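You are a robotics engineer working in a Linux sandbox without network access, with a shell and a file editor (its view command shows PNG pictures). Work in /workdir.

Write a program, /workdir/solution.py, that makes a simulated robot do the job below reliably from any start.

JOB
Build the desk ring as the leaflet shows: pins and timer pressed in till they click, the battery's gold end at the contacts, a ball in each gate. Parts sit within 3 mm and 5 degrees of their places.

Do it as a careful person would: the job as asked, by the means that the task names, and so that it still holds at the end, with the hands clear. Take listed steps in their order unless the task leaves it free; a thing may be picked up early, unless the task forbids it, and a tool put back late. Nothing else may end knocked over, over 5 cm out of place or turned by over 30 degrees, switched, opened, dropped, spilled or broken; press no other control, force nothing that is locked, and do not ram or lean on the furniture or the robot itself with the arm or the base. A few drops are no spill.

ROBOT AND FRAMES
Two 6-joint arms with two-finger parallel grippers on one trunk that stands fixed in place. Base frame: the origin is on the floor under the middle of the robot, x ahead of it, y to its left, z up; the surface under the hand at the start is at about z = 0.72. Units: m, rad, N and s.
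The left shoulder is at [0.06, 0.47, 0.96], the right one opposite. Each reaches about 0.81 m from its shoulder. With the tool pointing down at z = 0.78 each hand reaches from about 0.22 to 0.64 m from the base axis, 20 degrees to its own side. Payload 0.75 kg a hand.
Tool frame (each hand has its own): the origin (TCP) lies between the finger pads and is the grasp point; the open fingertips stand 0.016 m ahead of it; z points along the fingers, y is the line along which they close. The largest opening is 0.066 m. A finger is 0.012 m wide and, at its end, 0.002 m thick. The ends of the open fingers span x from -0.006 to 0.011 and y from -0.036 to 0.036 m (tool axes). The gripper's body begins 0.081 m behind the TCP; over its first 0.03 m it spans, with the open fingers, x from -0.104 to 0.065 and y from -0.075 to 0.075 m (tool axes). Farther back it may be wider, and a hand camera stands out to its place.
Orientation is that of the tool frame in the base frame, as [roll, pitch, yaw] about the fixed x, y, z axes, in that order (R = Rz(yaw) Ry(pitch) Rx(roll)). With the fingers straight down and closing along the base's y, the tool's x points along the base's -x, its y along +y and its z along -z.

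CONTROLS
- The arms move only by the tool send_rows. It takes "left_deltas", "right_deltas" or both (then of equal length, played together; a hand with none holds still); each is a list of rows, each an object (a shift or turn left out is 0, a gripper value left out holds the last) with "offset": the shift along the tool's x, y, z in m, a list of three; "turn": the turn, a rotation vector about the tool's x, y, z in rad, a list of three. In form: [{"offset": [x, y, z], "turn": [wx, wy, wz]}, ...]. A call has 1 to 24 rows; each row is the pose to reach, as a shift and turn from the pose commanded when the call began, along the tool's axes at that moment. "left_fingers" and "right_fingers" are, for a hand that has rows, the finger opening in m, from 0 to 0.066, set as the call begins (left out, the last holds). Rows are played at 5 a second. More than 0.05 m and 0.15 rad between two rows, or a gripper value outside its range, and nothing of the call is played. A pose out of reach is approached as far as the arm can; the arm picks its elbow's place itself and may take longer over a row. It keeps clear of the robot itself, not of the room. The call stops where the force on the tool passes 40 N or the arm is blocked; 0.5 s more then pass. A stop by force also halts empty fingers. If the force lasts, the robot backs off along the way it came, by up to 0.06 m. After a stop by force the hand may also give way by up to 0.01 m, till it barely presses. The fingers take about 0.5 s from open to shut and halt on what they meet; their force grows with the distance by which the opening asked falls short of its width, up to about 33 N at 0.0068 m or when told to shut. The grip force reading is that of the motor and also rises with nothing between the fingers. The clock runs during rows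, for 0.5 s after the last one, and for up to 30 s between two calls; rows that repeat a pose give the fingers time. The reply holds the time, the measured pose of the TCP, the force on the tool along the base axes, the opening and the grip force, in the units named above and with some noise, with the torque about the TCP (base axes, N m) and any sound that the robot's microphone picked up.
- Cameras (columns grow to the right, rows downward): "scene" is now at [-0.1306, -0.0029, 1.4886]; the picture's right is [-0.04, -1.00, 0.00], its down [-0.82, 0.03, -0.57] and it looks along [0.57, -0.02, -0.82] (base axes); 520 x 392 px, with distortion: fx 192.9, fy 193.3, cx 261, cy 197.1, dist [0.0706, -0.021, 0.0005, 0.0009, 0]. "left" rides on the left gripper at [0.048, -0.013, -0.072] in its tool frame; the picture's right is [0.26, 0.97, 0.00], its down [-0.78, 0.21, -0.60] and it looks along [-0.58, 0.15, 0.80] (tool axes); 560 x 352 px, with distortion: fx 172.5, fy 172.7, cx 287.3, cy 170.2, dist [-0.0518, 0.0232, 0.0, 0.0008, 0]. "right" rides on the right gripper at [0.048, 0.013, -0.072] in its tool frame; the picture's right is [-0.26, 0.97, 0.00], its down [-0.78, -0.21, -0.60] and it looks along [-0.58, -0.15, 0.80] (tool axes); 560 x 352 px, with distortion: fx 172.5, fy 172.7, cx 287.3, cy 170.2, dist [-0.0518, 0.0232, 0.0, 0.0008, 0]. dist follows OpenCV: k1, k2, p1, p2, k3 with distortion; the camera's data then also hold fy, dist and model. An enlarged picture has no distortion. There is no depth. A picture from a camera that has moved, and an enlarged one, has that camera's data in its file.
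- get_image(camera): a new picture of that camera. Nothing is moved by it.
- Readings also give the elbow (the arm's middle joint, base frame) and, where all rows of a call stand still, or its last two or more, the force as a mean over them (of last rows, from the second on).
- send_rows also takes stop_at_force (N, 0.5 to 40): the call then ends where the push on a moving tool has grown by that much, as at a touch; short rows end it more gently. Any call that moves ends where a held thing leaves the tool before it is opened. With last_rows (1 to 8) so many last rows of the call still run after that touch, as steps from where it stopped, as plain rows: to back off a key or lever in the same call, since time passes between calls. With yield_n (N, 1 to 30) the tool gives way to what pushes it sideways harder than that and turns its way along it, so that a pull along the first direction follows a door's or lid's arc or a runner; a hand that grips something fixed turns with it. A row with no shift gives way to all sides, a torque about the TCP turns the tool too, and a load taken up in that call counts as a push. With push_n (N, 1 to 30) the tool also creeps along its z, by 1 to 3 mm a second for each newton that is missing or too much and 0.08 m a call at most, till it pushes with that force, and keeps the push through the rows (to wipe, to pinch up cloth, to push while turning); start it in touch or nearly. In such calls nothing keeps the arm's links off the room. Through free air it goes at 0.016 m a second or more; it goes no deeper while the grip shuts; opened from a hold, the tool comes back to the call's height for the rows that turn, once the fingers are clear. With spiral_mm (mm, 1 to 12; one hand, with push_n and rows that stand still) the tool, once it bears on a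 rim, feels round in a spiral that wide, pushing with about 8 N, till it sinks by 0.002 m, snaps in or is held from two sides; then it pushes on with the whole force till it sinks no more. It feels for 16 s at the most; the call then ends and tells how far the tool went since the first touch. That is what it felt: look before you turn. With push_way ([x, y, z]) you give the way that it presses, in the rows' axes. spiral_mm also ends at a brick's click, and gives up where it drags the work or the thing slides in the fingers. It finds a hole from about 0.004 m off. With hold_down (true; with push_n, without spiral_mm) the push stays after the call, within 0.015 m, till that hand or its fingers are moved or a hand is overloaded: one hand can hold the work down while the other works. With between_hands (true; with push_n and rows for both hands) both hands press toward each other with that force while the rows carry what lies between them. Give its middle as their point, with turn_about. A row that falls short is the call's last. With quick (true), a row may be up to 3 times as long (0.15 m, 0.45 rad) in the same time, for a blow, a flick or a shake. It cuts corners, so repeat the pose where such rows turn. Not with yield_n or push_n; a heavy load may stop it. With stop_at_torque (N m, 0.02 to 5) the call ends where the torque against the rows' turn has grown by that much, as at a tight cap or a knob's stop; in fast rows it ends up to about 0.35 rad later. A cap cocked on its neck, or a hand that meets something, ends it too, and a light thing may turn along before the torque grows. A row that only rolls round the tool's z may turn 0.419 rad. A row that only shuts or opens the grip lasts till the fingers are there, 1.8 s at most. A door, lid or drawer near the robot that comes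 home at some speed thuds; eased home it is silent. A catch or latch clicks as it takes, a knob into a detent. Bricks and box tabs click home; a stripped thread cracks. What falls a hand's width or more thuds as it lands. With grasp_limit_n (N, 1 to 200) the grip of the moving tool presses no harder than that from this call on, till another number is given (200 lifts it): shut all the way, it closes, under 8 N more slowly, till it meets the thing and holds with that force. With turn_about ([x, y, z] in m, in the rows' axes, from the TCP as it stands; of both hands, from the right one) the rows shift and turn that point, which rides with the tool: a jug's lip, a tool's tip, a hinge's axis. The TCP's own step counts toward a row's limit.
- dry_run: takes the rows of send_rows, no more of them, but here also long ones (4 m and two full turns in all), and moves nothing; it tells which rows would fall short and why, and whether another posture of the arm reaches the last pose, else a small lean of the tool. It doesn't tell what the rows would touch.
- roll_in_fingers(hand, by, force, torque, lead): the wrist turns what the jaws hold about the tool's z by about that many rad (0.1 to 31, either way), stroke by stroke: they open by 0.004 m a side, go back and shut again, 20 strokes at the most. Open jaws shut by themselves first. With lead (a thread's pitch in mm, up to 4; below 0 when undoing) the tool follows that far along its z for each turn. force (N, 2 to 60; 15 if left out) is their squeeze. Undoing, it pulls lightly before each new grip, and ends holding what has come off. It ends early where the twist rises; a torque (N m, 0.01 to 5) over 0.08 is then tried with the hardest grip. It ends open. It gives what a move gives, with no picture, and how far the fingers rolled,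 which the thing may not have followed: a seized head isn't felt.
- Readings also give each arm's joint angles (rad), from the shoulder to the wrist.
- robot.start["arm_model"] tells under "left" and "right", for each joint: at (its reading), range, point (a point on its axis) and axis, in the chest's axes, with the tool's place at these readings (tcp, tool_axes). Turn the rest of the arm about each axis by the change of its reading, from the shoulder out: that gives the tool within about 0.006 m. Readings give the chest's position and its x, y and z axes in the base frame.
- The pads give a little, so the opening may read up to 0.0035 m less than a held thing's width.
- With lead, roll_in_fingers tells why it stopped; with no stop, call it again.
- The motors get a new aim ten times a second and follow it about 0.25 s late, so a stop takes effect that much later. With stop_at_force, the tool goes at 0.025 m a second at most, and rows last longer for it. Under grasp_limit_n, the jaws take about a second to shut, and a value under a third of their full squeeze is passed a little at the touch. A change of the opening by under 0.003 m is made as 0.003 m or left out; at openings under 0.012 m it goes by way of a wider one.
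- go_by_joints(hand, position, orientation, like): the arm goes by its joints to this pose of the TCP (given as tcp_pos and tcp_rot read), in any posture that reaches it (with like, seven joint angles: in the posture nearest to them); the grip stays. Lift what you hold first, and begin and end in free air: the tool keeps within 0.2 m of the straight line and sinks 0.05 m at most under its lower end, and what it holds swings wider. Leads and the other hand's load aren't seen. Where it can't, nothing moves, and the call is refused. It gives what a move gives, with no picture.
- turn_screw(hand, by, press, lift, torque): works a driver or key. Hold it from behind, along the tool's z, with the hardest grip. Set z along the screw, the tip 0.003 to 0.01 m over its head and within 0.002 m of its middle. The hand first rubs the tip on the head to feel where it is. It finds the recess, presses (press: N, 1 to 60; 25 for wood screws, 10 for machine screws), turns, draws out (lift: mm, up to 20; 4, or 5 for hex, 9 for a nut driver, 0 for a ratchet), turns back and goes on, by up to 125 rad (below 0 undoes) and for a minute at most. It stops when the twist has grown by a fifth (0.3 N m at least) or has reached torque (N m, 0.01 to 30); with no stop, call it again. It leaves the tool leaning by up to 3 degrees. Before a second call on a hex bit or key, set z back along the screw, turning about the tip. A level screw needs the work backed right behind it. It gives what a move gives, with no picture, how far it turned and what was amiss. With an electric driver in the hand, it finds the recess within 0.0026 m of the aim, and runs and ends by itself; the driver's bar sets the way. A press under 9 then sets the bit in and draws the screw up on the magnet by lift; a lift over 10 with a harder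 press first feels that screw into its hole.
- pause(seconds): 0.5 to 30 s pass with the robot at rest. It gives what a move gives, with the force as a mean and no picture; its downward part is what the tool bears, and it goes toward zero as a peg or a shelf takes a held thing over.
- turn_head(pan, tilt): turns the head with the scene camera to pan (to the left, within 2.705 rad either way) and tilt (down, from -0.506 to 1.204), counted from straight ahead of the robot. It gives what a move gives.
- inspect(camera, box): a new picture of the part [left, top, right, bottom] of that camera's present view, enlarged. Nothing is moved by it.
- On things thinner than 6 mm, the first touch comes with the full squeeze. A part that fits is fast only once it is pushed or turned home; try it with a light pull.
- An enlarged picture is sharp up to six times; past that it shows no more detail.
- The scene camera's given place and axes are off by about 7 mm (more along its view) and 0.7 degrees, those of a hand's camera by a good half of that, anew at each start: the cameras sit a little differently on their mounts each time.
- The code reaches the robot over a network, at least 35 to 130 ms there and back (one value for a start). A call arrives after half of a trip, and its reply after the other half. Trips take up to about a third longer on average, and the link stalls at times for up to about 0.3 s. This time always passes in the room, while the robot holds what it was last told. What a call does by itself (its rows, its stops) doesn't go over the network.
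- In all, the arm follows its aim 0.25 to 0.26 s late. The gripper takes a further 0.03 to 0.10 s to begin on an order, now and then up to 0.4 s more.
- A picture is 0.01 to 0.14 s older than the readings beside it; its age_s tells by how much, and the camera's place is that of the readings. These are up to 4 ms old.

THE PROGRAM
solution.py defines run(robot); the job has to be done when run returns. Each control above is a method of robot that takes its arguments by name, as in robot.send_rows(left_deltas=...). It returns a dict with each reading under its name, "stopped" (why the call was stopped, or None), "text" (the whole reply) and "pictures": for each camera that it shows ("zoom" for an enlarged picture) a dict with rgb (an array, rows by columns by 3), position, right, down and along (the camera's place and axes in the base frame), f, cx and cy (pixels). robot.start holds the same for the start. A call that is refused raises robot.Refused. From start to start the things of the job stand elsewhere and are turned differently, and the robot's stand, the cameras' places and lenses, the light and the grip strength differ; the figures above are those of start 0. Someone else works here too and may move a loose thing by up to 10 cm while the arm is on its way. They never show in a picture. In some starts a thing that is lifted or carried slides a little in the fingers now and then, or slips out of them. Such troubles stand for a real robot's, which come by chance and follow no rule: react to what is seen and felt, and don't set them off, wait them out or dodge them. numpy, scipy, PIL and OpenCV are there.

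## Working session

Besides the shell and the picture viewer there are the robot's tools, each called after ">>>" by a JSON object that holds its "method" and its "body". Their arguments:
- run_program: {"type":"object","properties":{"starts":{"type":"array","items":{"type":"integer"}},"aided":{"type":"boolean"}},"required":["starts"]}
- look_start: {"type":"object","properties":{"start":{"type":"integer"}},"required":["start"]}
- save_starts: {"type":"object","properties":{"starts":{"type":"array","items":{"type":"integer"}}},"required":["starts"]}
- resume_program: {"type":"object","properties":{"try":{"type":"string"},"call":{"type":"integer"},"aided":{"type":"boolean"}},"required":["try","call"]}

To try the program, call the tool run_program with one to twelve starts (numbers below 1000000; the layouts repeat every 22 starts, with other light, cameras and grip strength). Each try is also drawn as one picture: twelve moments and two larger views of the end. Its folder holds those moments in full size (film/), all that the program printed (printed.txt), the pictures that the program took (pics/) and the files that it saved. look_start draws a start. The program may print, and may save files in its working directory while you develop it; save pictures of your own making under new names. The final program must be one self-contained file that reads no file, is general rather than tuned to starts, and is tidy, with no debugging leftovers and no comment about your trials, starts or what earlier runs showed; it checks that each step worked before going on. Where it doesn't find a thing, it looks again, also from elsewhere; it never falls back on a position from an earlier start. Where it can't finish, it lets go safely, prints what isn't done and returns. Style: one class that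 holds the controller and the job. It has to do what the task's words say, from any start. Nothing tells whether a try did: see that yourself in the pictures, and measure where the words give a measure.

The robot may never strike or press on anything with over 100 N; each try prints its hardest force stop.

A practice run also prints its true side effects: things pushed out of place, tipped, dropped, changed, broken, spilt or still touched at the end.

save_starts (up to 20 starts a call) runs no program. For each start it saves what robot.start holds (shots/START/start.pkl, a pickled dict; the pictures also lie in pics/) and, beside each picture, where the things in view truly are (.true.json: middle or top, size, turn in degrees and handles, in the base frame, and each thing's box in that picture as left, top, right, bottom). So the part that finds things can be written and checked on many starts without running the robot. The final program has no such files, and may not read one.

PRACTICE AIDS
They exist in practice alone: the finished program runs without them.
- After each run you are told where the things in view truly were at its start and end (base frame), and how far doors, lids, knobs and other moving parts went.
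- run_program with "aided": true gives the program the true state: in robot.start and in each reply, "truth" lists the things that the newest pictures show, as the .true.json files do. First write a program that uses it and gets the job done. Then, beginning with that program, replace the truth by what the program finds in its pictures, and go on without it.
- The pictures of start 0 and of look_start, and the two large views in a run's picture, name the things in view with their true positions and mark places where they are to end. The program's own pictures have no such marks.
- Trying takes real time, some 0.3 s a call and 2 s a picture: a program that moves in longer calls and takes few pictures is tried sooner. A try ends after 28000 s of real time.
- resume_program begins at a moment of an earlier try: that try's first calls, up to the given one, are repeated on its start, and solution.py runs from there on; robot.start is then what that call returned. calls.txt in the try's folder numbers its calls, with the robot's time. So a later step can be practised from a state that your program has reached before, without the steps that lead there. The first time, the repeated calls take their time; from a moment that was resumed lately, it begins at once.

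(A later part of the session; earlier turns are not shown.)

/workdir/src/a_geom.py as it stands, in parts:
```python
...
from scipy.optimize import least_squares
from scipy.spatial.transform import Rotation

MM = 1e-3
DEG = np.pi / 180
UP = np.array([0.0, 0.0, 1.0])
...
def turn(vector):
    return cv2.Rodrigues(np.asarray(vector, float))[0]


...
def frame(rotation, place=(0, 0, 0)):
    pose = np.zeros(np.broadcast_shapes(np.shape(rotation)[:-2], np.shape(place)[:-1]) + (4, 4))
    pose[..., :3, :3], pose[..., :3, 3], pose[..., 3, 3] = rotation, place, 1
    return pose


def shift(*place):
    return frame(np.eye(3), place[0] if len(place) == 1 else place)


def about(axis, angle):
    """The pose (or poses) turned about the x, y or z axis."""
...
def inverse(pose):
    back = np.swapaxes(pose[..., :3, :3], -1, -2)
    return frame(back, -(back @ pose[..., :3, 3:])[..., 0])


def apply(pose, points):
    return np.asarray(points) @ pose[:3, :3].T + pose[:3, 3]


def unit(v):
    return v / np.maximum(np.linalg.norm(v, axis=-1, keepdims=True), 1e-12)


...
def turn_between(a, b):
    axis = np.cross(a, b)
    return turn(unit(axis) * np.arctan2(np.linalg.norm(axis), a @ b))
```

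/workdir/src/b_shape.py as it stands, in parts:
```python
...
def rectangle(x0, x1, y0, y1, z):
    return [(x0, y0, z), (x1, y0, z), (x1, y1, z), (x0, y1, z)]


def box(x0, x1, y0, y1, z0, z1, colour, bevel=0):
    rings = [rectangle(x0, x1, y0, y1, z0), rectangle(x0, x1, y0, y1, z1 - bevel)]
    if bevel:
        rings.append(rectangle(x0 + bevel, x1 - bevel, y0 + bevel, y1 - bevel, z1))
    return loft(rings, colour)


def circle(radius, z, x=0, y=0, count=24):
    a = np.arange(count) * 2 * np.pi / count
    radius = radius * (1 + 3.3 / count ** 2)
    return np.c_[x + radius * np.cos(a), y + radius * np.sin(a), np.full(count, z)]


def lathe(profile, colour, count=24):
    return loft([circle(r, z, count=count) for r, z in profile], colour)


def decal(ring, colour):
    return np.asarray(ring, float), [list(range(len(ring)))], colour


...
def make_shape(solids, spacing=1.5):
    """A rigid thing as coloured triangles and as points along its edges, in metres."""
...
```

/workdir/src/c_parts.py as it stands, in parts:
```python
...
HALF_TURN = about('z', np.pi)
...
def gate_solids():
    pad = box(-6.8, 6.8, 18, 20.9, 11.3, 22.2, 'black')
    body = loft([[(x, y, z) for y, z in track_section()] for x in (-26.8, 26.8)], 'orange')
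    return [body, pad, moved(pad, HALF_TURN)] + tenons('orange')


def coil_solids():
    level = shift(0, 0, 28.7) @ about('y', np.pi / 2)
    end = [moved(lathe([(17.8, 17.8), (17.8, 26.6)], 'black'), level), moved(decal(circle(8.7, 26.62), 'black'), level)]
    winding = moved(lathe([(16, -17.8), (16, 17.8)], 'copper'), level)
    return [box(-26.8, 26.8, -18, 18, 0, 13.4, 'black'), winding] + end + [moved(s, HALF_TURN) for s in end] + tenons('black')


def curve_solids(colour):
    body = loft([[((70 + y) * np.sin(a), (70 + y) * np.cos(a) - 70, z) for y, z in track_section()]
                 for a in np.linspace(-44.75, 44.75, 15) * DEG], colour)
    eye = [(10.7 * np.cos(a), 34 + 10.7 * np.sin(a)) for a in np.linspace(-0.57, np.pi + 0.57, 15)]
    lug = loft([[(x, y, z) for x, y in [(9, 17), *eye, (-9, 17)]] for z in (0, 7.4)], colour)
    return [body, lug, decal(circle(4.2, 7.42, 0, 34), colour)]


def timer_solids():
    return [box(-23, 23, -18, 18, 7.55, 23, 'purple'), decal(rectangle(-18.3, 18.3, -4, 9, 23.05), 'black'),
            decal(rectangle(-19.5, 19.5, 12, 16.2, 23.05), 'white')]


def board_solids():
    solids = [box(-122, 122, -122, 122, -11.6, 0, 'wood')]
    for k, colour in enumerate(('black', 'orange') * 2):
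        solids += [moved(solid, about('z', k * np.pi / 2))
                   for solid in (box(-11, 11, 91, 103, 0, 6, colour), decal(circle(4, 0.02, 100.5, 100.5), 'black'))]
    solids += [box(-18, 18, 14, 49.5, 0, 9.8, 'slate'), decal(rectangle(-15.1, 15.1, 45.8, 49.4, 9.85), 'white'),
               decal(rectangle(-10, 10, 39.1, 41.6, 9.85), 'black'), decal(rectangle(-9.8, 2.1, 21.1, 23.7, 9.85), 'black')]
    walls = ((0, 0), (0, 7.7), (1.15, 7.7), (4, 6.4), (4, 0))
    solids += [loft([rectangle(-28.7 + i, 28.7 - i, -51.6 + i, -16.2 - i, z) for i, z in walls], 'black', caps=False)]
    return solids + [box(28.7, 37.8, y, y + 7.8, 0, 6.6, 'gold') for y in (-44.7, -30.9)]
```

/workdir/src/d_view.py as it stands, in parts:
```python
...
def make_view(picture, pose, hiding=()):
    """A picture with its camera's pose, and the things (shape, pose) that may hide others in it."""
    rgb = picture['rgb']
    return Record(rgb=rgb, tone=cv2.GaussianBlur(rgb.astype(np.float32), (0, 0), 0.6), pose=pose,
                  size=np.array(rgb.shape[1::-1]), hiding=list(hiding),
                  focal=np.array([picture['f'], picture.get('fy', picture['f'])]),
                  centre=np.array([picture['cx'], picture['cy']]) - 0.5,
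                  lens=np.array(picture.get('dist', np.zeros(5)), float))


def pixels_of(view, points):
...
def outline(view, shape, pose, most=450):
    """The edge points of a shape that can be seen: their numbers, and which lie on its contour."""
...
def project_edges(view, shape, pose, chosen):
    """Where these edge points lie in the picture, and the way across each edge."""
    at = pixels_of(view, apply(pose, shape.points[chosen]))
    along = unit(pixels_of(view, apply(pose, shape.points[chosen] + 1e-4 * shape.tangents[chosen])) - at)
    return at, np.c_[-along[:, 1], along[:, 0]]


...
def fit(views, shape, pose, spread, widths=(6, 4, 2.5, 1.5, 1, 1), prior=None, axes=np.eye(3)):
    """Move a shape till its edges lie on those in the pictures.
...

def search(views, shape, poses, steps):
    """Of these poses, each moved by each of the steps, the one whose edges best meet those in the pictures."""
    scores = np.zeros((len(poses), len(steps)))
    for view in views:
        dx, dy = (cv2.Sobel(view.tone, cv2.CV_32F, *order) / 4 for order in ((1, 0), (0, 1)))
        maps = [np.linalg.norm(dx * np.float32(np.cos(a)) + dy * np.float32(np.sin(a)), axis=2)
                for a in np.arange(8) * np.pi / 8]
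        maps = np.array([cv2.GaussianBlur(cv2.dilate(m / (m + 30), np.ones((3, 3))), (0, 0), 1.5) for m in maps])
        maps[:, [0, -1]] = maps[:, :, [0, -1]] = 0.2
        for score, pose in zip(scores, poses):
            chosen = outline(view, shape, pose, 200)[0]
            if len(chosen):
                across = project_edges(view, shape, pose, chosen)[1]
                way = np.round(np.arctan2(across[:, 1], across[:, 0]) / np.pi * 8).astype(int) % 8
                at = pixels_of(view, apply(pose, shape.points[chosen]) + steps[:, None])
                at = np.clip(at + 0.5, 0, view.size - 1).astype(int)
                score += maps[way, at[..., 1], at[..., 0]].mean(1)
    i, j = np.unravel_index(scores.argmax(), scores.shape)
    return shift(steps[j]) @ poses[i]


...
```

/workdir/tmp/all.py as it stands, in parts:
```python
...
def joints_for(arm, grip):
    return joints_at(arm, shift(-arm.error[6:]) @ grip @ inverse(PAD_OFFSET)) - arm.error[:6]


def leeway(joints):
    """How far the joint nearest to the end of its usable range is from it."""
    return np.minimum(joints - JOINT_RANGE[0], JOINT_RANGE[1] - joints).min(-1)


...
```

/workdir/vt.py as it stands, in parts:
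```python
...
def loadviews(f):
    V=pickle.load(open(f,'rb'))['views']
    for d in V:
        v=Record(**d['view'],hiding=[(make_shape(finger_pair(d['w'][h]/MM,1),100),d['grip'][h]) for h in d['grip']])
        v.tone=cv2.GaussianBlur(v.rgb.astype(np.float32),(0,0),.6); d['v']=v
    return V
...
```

View /workdir/tmp/m.png

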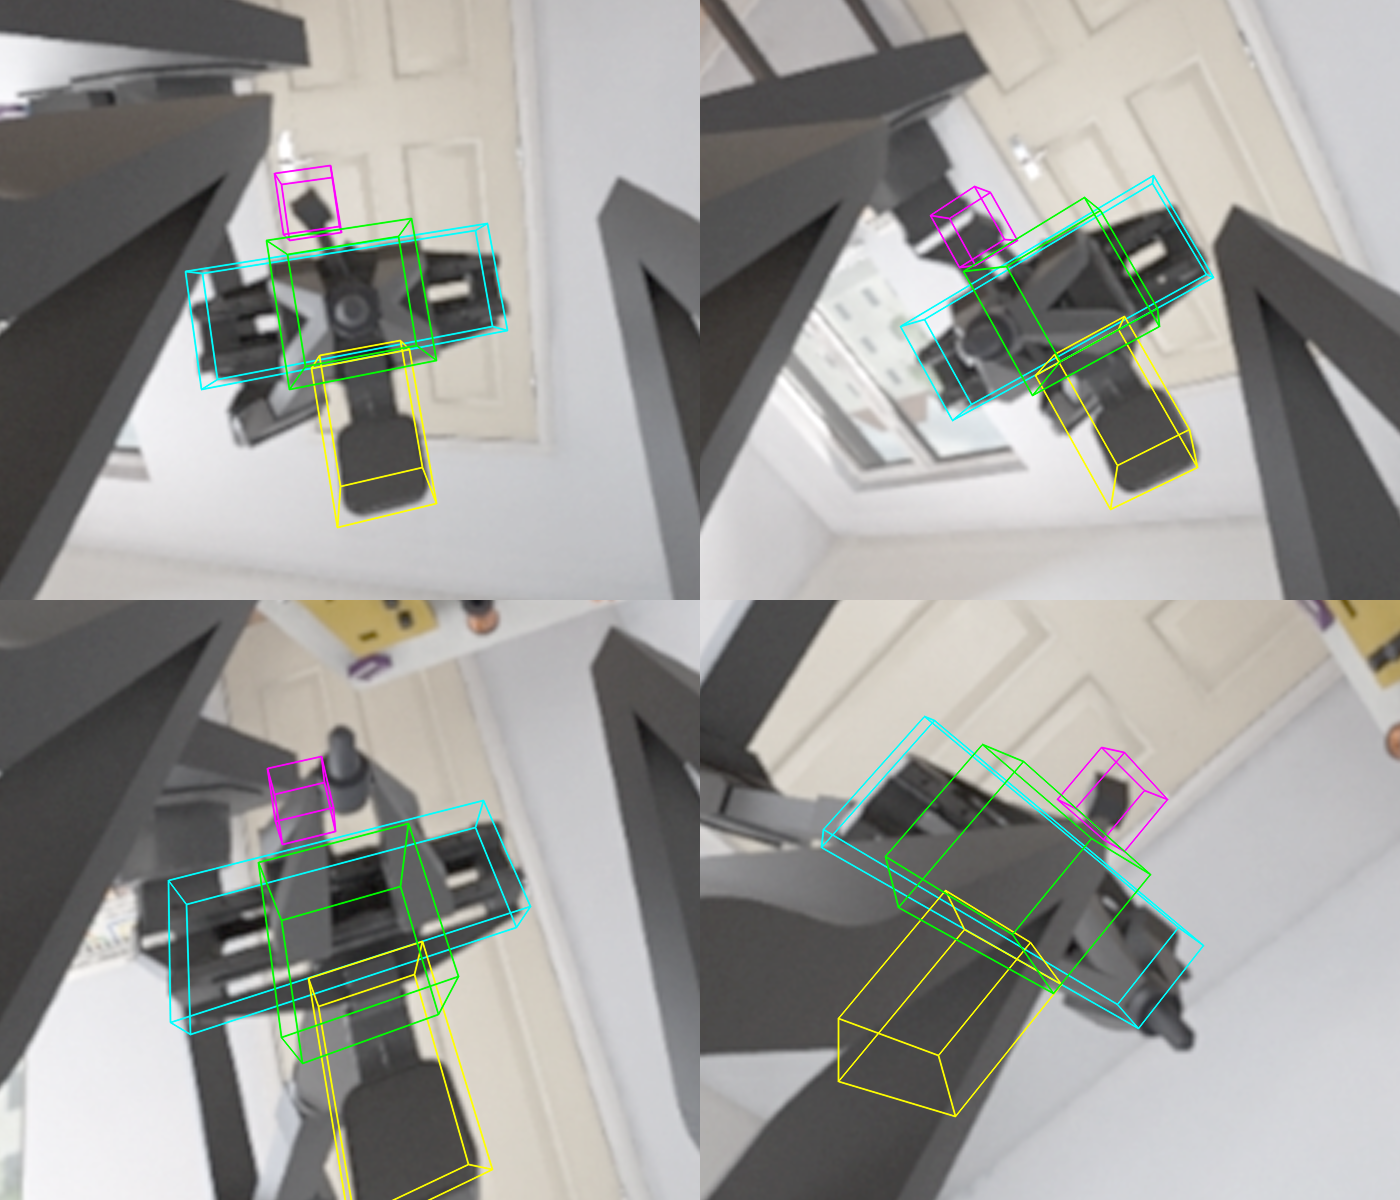

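```bash
cd /workdir; sed -i 's/^from scipy.spatial.transform import Rotation/from scipy.spatial import ConvexHull\nfrom scipy.spatial.transform import Rotation/' src/a_geom.py
python3 - <<'EOF'
s=open('src/b_shape.py').read()
s+='''

def skin_of(shape, spacing):
    """Points all over a shape's surface, this far apart at the most, and the triangle of each."""
    points, owners = [], []
    for number, (a, b, c) in enumerate(shape.triangles):
        a, b, c = min(((a, b, c), (b, c, a), (c, a, b)), key=lambda t: np.linalg.norm(t[1] - t[2]))
        u, v = (np.linspace(0, 1, int(np.linalg.norm(side) / spacing) + 2) for side in (b - a, c - b))
        points.append((a + u[:, None, None] * (b - a + v[:, None] * (c - b))).reshape(-1, 3))
        owners += [number] * len(points[-1])
    points = np.vstack(points)
    keep = np.unique(np.round(points / (0.7 * spacing)).astype(int), axis=0, return_index=True)[1]
    return points[keep], np.array(owners)[keep]
'''
open('src/b_shape.py','w').write(s)
s=open('src/c_parts.py').read()
s=s.replace('''def timer_solids():
    return [box(-23, 23, -18, 18, 7.55, 23, 'purple'), decal(rectangle(-18.3, 18.3, -4, 9, 23.05), 'black'),
            decal(rectangle(-19.5, 19.5, 12, 16.2, 23.05), 'white')]
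''','''def timer_solids():
    blades = [box(-9, end, y - 0.4, y + 0.4, 0, 7.5, 'steel') for end, y in ((9.3, 8.85), (1.1, -9.2))]
    return [box(-22.8, 22.8, -17.8, 17.8, 7.5, 22.6, 'purple'), decal(rectangle(-18.2, 18.2, -4.1, 8.8, 22.65), 'black'),
            decal(rectangle(-19.5, 19.5, 11.9, 15.9, 22.65), 'white')] + blades


def battery_solids():
    return [box(-23.8, 12.5, -12.7, 12.7, 0, 17.6, 'blue'), box(12.5, 23.8, -12.7, 12.7, 0, 17.6, 'gold')]


def pin_solids():
    return [lathe([(2.3, 0), (3.9, 3), (3.9, 17.3), (7.8, 17.3), (7.8, 32.7)], 'black')]


def ball_solids():
    return [lathe([(8.03 * np.sin(a), -8.03 * np.cos(a)) for a in np.linspace(0.1, np.pi - 0.1, 12)], 'steel')]


TRAY_PINS = [(x, 24.8) for x in (-89.6, -41.6, 6.4, 54.4)]
TRAY_BALLS = [(x, -27.6) for x in (-64.5, -17)]


def tray_solids():
    holes = [decal(circle(4.3, 20.02, x, y), 'black') for x, y in TRAY_PINS + TRAY_BALLS]
    return [box(-115, 115, -50, 50, 0, 20, 'yellow'), decal(rectangle(65, 85, -35, -15, 20.02), 'black')] + holes
''')
s+='''

def resting_poses(shape, centre):
    """The ways in which a shape can lie on a level top, the one with the broadest footing first."""
    hull, footing = ConvexHull(shape.corners), {}
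    for triangle, plane in zip(shape.corners[hull.simplices], hull.equations):
        sides = np.cross(np.roll(triangle, -1, 0) - triangle, centre - triangle) @ plane[:3]
        area, stable = footing.get(key := tuple(np.round(plane[:3], 2) + 0.0), (0, False))
        footing[key] = area + abs(sides.sum()), stable or sides.min() * sides.max() >= -1e-14
    rests = []
    for normal, (area, stable) in sorted(footing.items(), key=lambda item: -item[1][0]):
        if stable and area > 2e-4 and all(rest[2, :3] @ normal > -0.9 for rest in rests):
            rests.append(frame(turn_between(unit(np.array(normal) + (0, 1e-9, 0)), -UP)))
    return rests


def grips_of(skin, pinches, reach):
    """All grips round the pinches (point, closing axis, width, cost) in which only the pads meet the part."""
    poses, widths, costs = [], [], []
    for point, axis, width, cost in pinches:
        for y, angle in itertools.product((np.array(axis), -np.array(axis)), np.arange(48) * np.pi / 24):
            z = turn(y * angle) @ unit(np.cross(y, np.cross(y, UP + 1e-9)))
            pose = frame(np.c_[np.cross(y, z), y, z], (np.array(point) - (16 - reach) * z) * MM)
            px, py, pz = apply(inverse(pose), skin).T / MM
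            back, aside = 16 - pz, np.abs(py) - width / 2
            if not ((back > -1) & (px < 6.5 + 0.2 * back) & (px > -6.5 - 0.36 * back)
                    & (aside > 0.9 + 0.1 * back) | (back > 70)).any():
                poses.append(pose), widths.append(width * MM), costs.append(cost)
    return Record(poses=np.array(poses), widths=np.array(widths), costs=np.array(costs))


def make_kind(name, solids, seats=(), pinches=(), turns=(np.eye(4),), centre=None, rests=None, reach=3.5, **traits):
    """A kind of part. seats: its places on the board; turns: the turns that leave it looking the same."""
    shape = make_shape(solids, 1.5 if pinches else 2.5)
    centre = shape.middle if centre is None else np.array(centre) * MM
    rests = [np.eye(4)] + [r for r in resting_poses(shape, centre) if r[2, 2] < 0.99] if rests is None else rests
    rests = [shift(np.r_[-apply(r, centre)[:2], -apply(r, shape.corners)[:, 2].min()]) @ r for r in rests]
    sparse, owners = skin_of(shape, 3 * MM)
    return Record(name=name, shape=shape, skin=skin_of(shape, 0.8 * MM)[0], sparse=sparse, owners=owners, rests=rests,
                  centre=centre, seats=list(seats), turns=np.array(turns), **traits,
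                  grips=grips_of(skin_of(shape, 1.5 * MM)[0], pinches, reach) if pinches else None)


def make_kit():
    """The board, the tray and the kinds of parts, those in the order of the leaflet."""
    x, y = (1, 0, 0), (0, 1, 0)
    both_ways = np.eye(4), HALF_TURN
    sides = [about('z', k * np.pi / 2) @ shift(0, 0.097, 0) for k in range(4)]
    corners = [about('z', (k - 0.5) * np.pi / 2) @ shift(0, 0.027 * np.sqrt(2) + 0.07, 0) for k in range(4)]
    along_curve = [((70 * np.sin(a), 70 * np.cos(a) - 70, 16.5), (np.sin(a), np.cos(a), 0), 36.3, 4 * a * a)
                   for a in np.arange(-4, 5) * 8 * DEG]
    ball_turns = [about('z', a * DEG) @ about('y', b * DEG) @ about('x', c * DEG)
                  for a in range(0, 360, 15) for b in range(-30, 31, 10) for c in (-14, 0, 14)]
    parts = [
        make_kind('coil block', coil_solids(), sides[::2], turns=both_ways, centre=(0, 0, 19), entry=6 * MM,
                  pinches=[((0, 0, 28.7), y, 32, 0.3), ((0, 0, 10), y, 36, 0), ((0, 0, 17.5), x, 53.5, 0.3)]),
        make_kind('gate block', gate_solids(), sides[1::2], turns=both_ways, centre=(0, 0, 12), entry=6 * MM,
                  pinches=[((0, 0, 17.5), y, 41.8, 0), ((0, 0, 18), x, 53.6, 0.4)]),
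        *[make_kind(f'{colour} curve', curve_solids(colour), corners[k::2], along_curve, centre=(0, -5, 12),
                    entry=11 * MM) for k, colour in enumerate(('grey', 'green'))],
        make_kind('pin', pin_solids(), [c @ shift(0, 0.034, -0.0099) for c in corners], [((0, 0, 25.5), y, 15.6, 0)],
                  about('z', np.arange(24) * np.pi / 12), (0, 0, 22), [np.eye(4), about('y', np.pi / 2), about('y', np.pi)],
                  reach=4, entry=17.3 * MM),
        make_kind('timer', timer_solids(), [shift(0, 0.0316, 0.0023)], centre=(0, 0, 15), entry=7.5 * MM,
                  pinches=[((0, 0, 15), y, 36, 0), ((0, 0, 15), x, 46, 0.1)]),
        make_kind('battery', battery_solids(), [shift(0, -0.0339, 0)], entry=7.7 * MM,
                  pinches=[((0, 0, z), axis, width, 0.1 * (z - 9)) for axis, width in ((y, 26), (x, 48)) for z in (9, 14.5)]),
        make_kind('ball', ball_solids(), [s @ shift(0, 0, 0.0279) for s in sides[1::2]], [((0, 0, 0), y, 16, 0)],
                  ball_turns, rests=[np.eye(4)], reach=3, entry=4 * MM)]
    straight = parts[-1].grips.poses[:, 2, 2] < -0.999
    parts[-1].grips = Record(**{key: values[straight][:1] for key, values in vars(parts[-1].grips).items()})
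    handles = [((0, 31.8, 7.5), x, 36, 0.2), ((0, 31.8, 7.5), y, 35.5, 0.2), ((0, -33.9, 6.5), y, 35.4, 0)]
    board = make_kind('board', board_solids(), pinches=handles, centre=(0, 0, 0), rests=[np.eye(4)], reach=2.5)
    return board, make_kind('tray', tray_solids(), rests=[np.eye(4)]), parts
'''
open('src/c_parts.py','w').write(s)

s=open('src/d_view.py').read()
i=s.index('def search'); 
s=s[:i]+'''def edge_maps(view):
    """For eight directions, how plain an edge across that direction is near each pixel."""
    if view.maps is None:
        dx, dy = (cv2.Sobel(view.tone, cv2.CV_32F, *order) / 4 for order in ((1, 0), (0, 1)))
        xx, xy, yy = ((a * b).sum(2) for a, b in ((dx, dx), (dx, dy), (dy, dy)))
        steps = [np.sqrt(np.abs(xx * c * c + 2 * xy * c * s + yy * s * s))
                 for c, s in ((float(np.cos(a)), float(np.sin(a))) for a in np.arange(8) * np.pi / 8)]
        view.maps = np.array([cv2.GaussianBlur(cv2.dilate(m / (m + 30), np.ones((3, 3))), (0, 0), 1.2) for m in steps])
        view.maps[:, [0, -1]] = view.maps[:, :, [0, -1]] = 0.2
    return view.maps


def search(view, shape, poses, steps):
    """Of these poses, each moved by each of the steps, the one whose edges best meet those in the picture."""
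    scores = np.zeros((len(poses), len(steps)))
    for score, pose in zip(scores, poses):
        chosen = outline(view, shape, pose, 160)[0]
        if len(chosen):
            across = project_edges(view, shape, pose, chosen)[1]
            way = np.round(np.arctan2(across[:, 1], across[:, 0]) / np.pi * 8).astype(int) % 8
            at = pixels_of(view, apply(pose, shape.points[chosen]) + steps[:, None])
            at = np.clip(at + 0.5, 0, view.size - 1).astype(int)
            score += edge_maps(view)[way, at[..., 1], at[..., 0]].mean(1)
    i, j = np.unravel_index(scores.argmax(), scores.shape)
    return shift(steps[j]) @ poses[i]


def lattice(*ranges, step):
    """All shifts on a grid within these distances along x, y and z."""
    return np.array(list(itertools.product(*(np.arange(-round(r / step), round(r / step) + 1) * step for r in ranges))))


def turned(pose, point, vector):
    """The pose turned about one of its own points."""
    centre = apply(pose, point)
    return shift(centre) @ frame(turn(vector)) @ shift(-centre) @ pose


def refind(view, shape, guess, spread, axes=np.eye(3)):
    """Fit a shape that may be off the guess by the spread (three shifts and three turns, along the axes)."""
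    step = 2.5 * np.linalg.norm(apply(guess, shape.middle) - view.pose[:3, 3]) / view.focal[0]
    spread = np.array(spread, float)
    spins = lattice(*spread[3:], step=max(step / shape.radius, spread[3:].max() / 6, np.sort(spread[3:])[1] / 2))
    start = search(view, shape, [turned(guess, shape.middle, axes @ spin) for spin in spins],
                   lattice(*spread[:3], step=step) @ axes.T)
    return fit([view], shape, start, spread, (3, 2.5, 2, 1.5, 1, 1), guess, axes)
'''
s=s.replace("size=np.array(rgb.shape[1::-1]), hiding=list(hiding),","size=np.array(rgb.shape[1::-1]), hiding=list(hiding), maps=None,")
open('src/d_view.py','w').write(s)
s=open('vt.py').read()
s=s.replace("v.tone=cv2.GaussianBlur(v.rgb.astype(np.float32),(0,0),.6); d['v']=v","v.tone=cv2.GaussianBlur(v.rgb.astype(np.float32),(0,0),.6); v.maps=None; d['v']=v")
open('vt.py','w').write(s)
EOF
cat > src/g_plan.py <<'EOF'


# ---------------------------------------------------------------- room to move

MAP_CORNER, MAP_SIZE = np.array([0.0, -0.75]), np.array([1000, 1500])
FINGER_ROOM = ((7 * MM, 5, 0.0), (5 * MM, 3, 0.8), (3.3 * MM, 2, 2.5), (2.5 * MM, 1, 6.0))
HAND_BODY = skin_of(make_shape([box(-30, 28, -75, 75, -115, -81, ''), box(34, 62, -26, 26, -95, -67, ''),
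                                box(-108, -28, -24, 24, -135, -78, ''), box(-42, 42, -42, 42, -235, -115, '')]), 0.02)[0]
FINGER = np.array([(x * (5 + back * (0.2 if x > 0 else 0.36)), start + slope * back, 16 - back)
                   for back in (0, 2, 4, 7, 10, 13, 17, 21, 26, 32, 39, 47, 56, 67)
                   for x in (-1, -0.33, 0.33, 1) for start, slope in ((0, 0.1), (1.9, 0.45))]) * MM


def cells(points):
    index = np.clip(((points[..., :2] - MAP_CORNER) / MM + 0.5).astype(np.int32), 0, MAP_SIZE - 1)
    return index[..., 0], index[..., 1]


def ground_of(heights, things):
    """Height maps of the table with these things on it, their outlines widened by 0 to 12 mm."""
    heights = heights.copy()
    for thing in things:
        points = apply(thing.pose, thing.kind.skin)
        np.maximum.at(heights, cells(points), points[:, 2].astype(np.float32))
    ground = {0: cv2.morphologyEx(heights, cv2.MORPH_CLOSE, np.ones((3, 3)))}
    for margin in (1, 2, 3, 5):
        ground[margin] = cv2.dilate(ground[0], cv2.getStructuringElement(cv2.MORPH_ELLIPSE, (2 * margin + 1,) * 2))
    ground[12] = cv2.dilate(ground[5], np.ones((13, 13)))
    return ground


def headroom(heights, poses, points):
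    """For each pose, how far the lowest of the points is above the map."""
    world = points @ np.swapaxes(poses[:, :3, :3], 1, 2) + poses[:, None, :3, 3]
    return (world[..., 2] - heights[cells(world)]).min(1, initial=np.inf)


def fingers_at(openings):
    one = FINGER + np.multiply.outer(openings, (0, 0.5, 0))[..., None, :]
    return np.concatenate([one, one * (1, -1, 1)], -2)


def rate_grips(arm, grips, widths, ground):
    """How awkward each grip pose is (infinite where it can't be taken), and how wide to open for it."""
    costs, openings = np.full(len(grips), np.inf), np.zeros(len(grips))
    live = np.flatnonzero((grips[:, 2, 2] < -0.5) & (np.abs(grips[:, 2, 1]) < 0.6))
    low, high = (joints_for(arm, shift(0, 0, rise) @ grips[live]) for rise in (0, 0.06))
    slack = np.minimum(leeway(low), leeway(high))
    keep = (slack > 0) & (np.abs(high - low).max(1) < 0.7)
    live, slack, low = live[keep], slack[keep], low[keep]
    base = (3 * np.arccos(-grips[live, 2, 2].clip(-1, 1)) ** 2 + 8 * grips[live, 2, 1] ** 2
            + 0.6 * np.maximum(-grips[live, 2, 0], 0) + 12 * np.maximum(0.25 - slack, 0) ** 2 * 4 + 0.15 * low[:, 3] ** 2)
    for start in range(0, len(live), 3000):
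        chunk, cost = live[start:start + 3000], base[start:start + 3000]
        room = headroom(ground[12], grips[chunk], HAND_BODY)
        chunk, cost = chunk[room > 0.006], (cost + 100 * np.maximum(0.02 - room, 0))[room > 0.006]
        for gap, margin, extra in FINGER_ROOM:
            opening = np.minimum(widths[chunk] + 2 * gap, 0.0655)
            room = headroom(ground[margin], grips[chunk], fingers_at(opening))
            fits = room > 1.2 * MM
            costs[chunk[fits]] = (cost + extra + 500 * np.maximum(3.5 * MM - room, 0))[fits]
            openings[chunk[fits]] = opening[fits]
            chunk, cost = chunk[~fits], cost[~fits]
    return costs, openings


def grip_table(arms, kind, poses, ground):
    """For each pose of a part, each arm and each grip: the least cost, with the opening and the turn that give it."""
    grips = np.array(poses)[:, None, None] @ kind.turns[:, None] @ kind.grips.poses
    widths = np.broadcast_to(kind.grips.widths, grips.shape[:3]).ravel()
    rated = np.array([rate_grips(arm, grips.reshape(-1, 4, 4), widths, ground) for arm in arms])
    costs, openings = np.moveaxis(rated.reshape(len(arms), 2, *grips.shape[:3]), (1, 2, 3), (0, 2, 1))
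    turns = costs.argmin(0)
    return Record(costs=costs.min(0) + kind.grips.costs / 2, turns=turns,
                  openings=np.take_along_axis(openings, turns[None], 0)[0])
EOF
cat > tmp/t.py <<'EOF'
import time; t=time.time()
exec(open('/workdir/vt.py').read())
B,T,K=make_kit(); print(time.time()-t,len(HAND_BODY),len(FINGER))
for k in [B,T]+K: print(k.name,len(k.shape.triangles),len(k.shape.points),len(k.skin),len(k.sparse),k.grips and np.unique(k.grips.widths,return_counts=True),[np.round(r[2,:3],2).tolist() for r in k.rests])
EOF
python3 tmp/t.py
```

```text
3.187701940536499 462 112
board 222 2920 337698 24461 (array([0.036]), array([22])) [[0.0, 0.0, 1.0]]
tray 146 736 122083 8891 None [[0.0, 0.0, 1.0]]
coil block 372 1904 39630 2913 (array([0.032 , 0.036 , 0.0535]), array([96, 96, 14])) [[0.0, 0.0, 1.0], [0.0, 1.0, -0.01], [0.0, -1.0, -0.01], [-0.97, -0.0, -0.26], [0.97, -0.0, -0.26], [0.0, -0.13, -0.99]]
gate block 120 1092 25492 1970 (array([0.0418, 0.0536]), array([96, 18])) [[0.0, 0.0, 1.0], [0.0, -0.0, -1.0], [0.9, -0.0, -0.44], [-0.9, -0.0, -0.44], [0.0, 0.97, 0.25], [0.0, -0.97, 0.25], [0.0, 0.59, -0.8], [0.0, -0.59, -0.8]]
grey curve 532 2627 43368 3391 (array([0.0363]), array([273])) [[0.0, 0.0, 1.0], [0.0, -0.0, -1.0], [0.0, 1.0, 0.0], [0.67, -0.74, -0.0], [-0.67, -0.74, -0.0]]
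green curve 532 2627 43368 3391 (array([0.0363]), array([273])) [[0.0, 0.0, 1.0], [0.0, -0.0, -1.0], [0.0, 1.0, 0.0], [0.67, -0.74, -0.0], [-0.67, -0.74, -0.0]]
pin 236 720 3901 342 (array([0.0156]), array([96])) [[0.0, 0.0, 1.0], [-1.0, 0.0, 0.0], [-0.0, 0.0, -1.0]]
timer 40 504 13212 982 (array([0.036, 0.046]), array([96, 96])) [[0.0, 0.0, 1.0], [0.0, -0.0, -1.0], [0.0, 1.0, 0.0], [0.0, -1.0, 0.0], [-1.0, -0.0, 0.0], [1.0, -0.0, 0.0], [0.0, -0.66, 0.75], [0.0, 0.67, 0.74]]
battery 24 360 11860 856 (array([0.026, 0.048]), array([192, 192])) [[0.0, 0.0, 1.0], [0.0, -0.0, -1.0], [0.0, 1.0, 0.0], [0.0, -1.0, 0.0], [-1.0, -0.0, 0.0], [1.0, -0.0, 0.0]]
ball 572 552 2418 162 (array([0.016]), array([1])) [[0.0, 0.0, 1.0]]
```

```bash
cd /workdir; ls; wc -l src/*.py vt.py tmp/exp_common.py; cat src/a_geom.py src/b_shape.py
```

```text
__pycache__
dev.py
mont.py
pics
runs
shots
solution.py
src
start0
tmp
vt.py
   78 src/a_geom.py
  118 src/b_shape.py
  163 src/c_parts.py
  188 src/d_view.py
   64 src/f_kin.py
   75 src/g_plan.py
  115 src/h_control.py
   80 vt.py
   40 tmp/exp_common.py
  921 total
import itertools
from types import SimpleNamespace as Record

import cv2
import numpy as np
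from scipy.optimize import least_squares
from scipy.spatial import ConvexHull
from scipy.spatial.transform import Rotation

MM = 1e-3
DEG = np.pi / 180
UP = np.array([0.0, 0.0, 1.0])


# ---------------------------------------------------------------- frames

def turn(vector):
    return cv2.Rodrigues(np.asarray(vector, float))[0]


def turn_of(rotation):
    return Rotation.from_matrix(rotation[:3, :3]).as_rotvec()


def frame(rotation, place=(0, 0, 0)):
    pose = np.zeros(np.broadcast_shapes(np.shape(rotation)[:-2], np.shape(place)[:-1]) + (4, 4))
    pose[..., :3, :3], pose[..., :3, 3], pose[..., 3, 3] = rotation, place, 1
    return pose


def shift(*place):
    return frame(np.eye(3), place[0] if len(place) == 1 else place)


def about(axis, angle):
    """The pose (or poses) turned about the x, y or z axis."""
    pose = frame(np.eye(3), np.zeros(np.shape(angle) + (3,)))
    i, j = {'x': (1, 2), 'y': (2, 0), 'z': (0, 1)}[axis]
    pose[..., i, i] = pose[..., j, j] = np.cos(angle)
    pose[..., j, i], pose[..., i, j] = np.sin(angle), -np.sin(angle)
    return pose


def inverse(pose):
    back = np.swapaxes(pose[..., :3, :3], -1, -2)
    return frame(back, -(back @ pose[..., :3, 3:])[..., 0])


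def apply(pose, points):
    return np.asarray(points) @ pose[:3, :3].T + pose[:3, 3]


def unit(v):
    return v / np.maximum(np.linalg.norm(v, axis=-1, keepdims=True), 1e-12)


def difference(pose, origin):
    """Shift and turn from origin to pose, along the axes that both are given in."""
    return np.r_[pose[:3, 3] - origin[:3, 3], turn_of(pose[:3, :3] @ origin[:3, :3].T)]


def displaced(pose, step):
    return frame(turn(step[3:]) @ pose[:3, :3], pose[:3, 3] + step[:3])


def heading(pose):
    return np.arctan2(pose[1, 0], pose[0, 0])


def wrap(angle):
    return (angle + np.pi) % (2 * np.pi) - np.pi


def turn_between(a, b):
    axis = np.cross(a, b)
    return turn(unit(axis) * np.arctan2(np.linalg.norm(axis), a @ b))


# ---------------------------------------------------------------- shapes (drawn in mm)

def triangulate(points):
    """Triangles that fill a flat polygon, by clipping its ears."""
    normal = np.cross(points, np.roll(points, -1, 0)).sum(0)
    left, triangles = list(range(len(points))), []
    while len(left) > 3:
        for k in range(len(left)):
            ear = [left[k - 1], left[k], left[(k + 1) % len(left)]]
            a, b, c = points[ear]
            rest = points[[i for i in left if i not in ear]]
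            sides = [np.cross(q - p, rest - p) @ normal for p, q in ((a, b), (b, c), (c, a))]
            if np.cross(b - a, c - b) @ normal > 0 and not (np.min(sides, 0) > 1e-9).any():
                break
        triangles.append(ear)
        left.pop(k)
    return triangles + [left]


def loft(rings, colour, caps=True):
    """The solid that runs through a series of equally long point rings."""
    rings = np.asarray(rings, float)
    count, size = rings.shape[:2]
    faces = [[r * size + i, r * size + (i + 1) % size, (r + 1) * size + (i + 1) % size, (r + 1) * size + i]
             for r in range(count - 1) for i in range(size)]
    if caps:
        faces += [list(range(size))[::-1], list(range((count - 1) * size, count * size))]
    points = rings.reshape(-1, 3)
    volume = sum(np.cross(points[f], np.roll(points[f], -1, 0)).sum(0) @ points[f[0]] for f in faces)
    return points, [f[::-1] for f in faces] if caps and volume < 0 else faces, colour


def rectangle(x0, x1, y0, y1, z):
    return [(x0, y0, z), (x1, y0, z), (x1, y1, z), (x0, y1, z)]


def box(x0, x1, y0, y1, z0, z1, colour, bevel=0):
    rings = [rectangle(x0, x1, y0, y1, z0), rectangle(x0, x1, y0, y1, z1 - bevel)]
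    if bevel:
        rings.append(rectangle(x0 + bevel, x1 - bevel, y0 + bevel, y1 - bevel, z1))
    return loft(rings, colour)


def circle(radius, z, x=0, y=0, count=24):
    a = np.arange(count) * 2 * np.pi / count
    radius = radius * (1 + 3.3 / count ** 2)
    return np.c_[x + radius * np.cos(a), y + radius * np.sin(a), np.full(count, z)]


def lathe(profile, colour, count=24):
    return loft([circle(r, z, count=count) for r, z in profile], colour)


def decal(ring, colour):
    return np.asarray(ring, float), [list(range(len(ring)))], colour


def moved(solid, pose):
    return apply(pose, solid[0]), solid[1], solid[2]


def make_shape(solids, spacing=1.5):
    """A rigid thing as coloured triangles and as points along its edges, in metres."""
    corners, triangles, colours, edges, start = [], [], [], [], 0
    for points, faces, colour in solids:
        beside = {}
        for face in faces:
            ring = points[face]
            normal = unit(np.cross(ring - ring[0], np.roll(ring, -1, 0) - ring[0]).sum(0))
            fan = [[0, 1, 2], [0, 2, 3]] if len(face) == 4 else triangulate(ring)
            triangles += [[start + face[i] for i in t] for t in fan]
            colours += [colour] * len(fan)
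            for a, b in zip(face, face[1:] + face[:1]):
                beside.setdefault((min(a, b), max(a, b)), []).append(normal)
        for (a, b), normals in beside.items():
            sharp = len(normals) == 1 or normals[0] @ normals[1] < np.cos(24 * DEG)
            count = max(1, round(np.linalg.norm(points[a] - points[b]) / spacing))
            edges += [(start + a, start + b, (i + 0.5) / count, sharp, *normals[0], *normals[-1])
                      for i in range(count)]
        corners.append(points)
        start += len(points)
    corners, edges = np.vstack(corners) * MM, np.array(edges)
    a, b = corners[edges[:, :2].astype(int).T]
    middle = (corners.min(0) + corners.max(0)) / 2
    return Record(corners=corners, triangles=corners[triangles], colours=np.array(colours), edges=edges,
                  points=a + (b - a) * edges[:, 2:3], tangents=unit(b - a), sharp=edges[:, 3] > 0,
                  normals=(edges[:, 4:7], edges[:, 7:10]), middle=middle,
                  radius=np.linalg.norm(corners - middle, axis=1).max())


def cast(triangles, rays):
    """Where rays from the origin first meet the triangles: share of the ray, and which triangle."""
    a, b, c = triangles.transpose(1, 0, 2)
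    volume = np.einsum('ij,ij->i', a, np.cross(b, c))
    front = np.flatnonzero(volume < -1e-15)
    if not len(front) or not len(rays):
        return np.full(len(rays), np.inf), np.zeros(len(rays), int)
    a, b, c, rays = a[front], b[front], c[front], rays.astype(np.float32)
    u, v, w = (rays @ np.cross(p, q).T.astype(np.float32) for p, q in ((a, b), (b, c), (c, a)))
    inside = np.maximum(np.maximum(u, v), w) <= 0
    share = np.where(inside, volume[front].astype(np.float32) / np.minimum(u + v + w, -1e-20), np.inf)
    first = share.argmin(1)
    return share[np.arange(len(rays)), first], front[first]




def skin_of(shape, spacing):
    """Points all over a shape's surface, this far apart at the most, and the triangle of each."""
    points, owners = [], []
    for number, (a, b, c) in enumerate(shape.triangles):
        a, b, c = min(((a, b, c), (b, c, a), (c, a, b)), key=lambda t: np.linalg.norm(t[1] - t[2]))
        u, v = (np.linspace(0, 1, int(np.linalg.norm(side) / spacing) + 2) for side in (b - a, c - b))
        points.append((a + u[:, None, None] * (b - a + v[:, None] * (c - b))).reshape(-1, 3))
        owners += [number] * len(points[-1])
    points = np.vstack(points)
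    keep = np.unique(np.round(points / (0.7 * spacing)).astype(int), axis=0, return_index=True)[1]
    return points[keep], np.array(owners)[keep]
```

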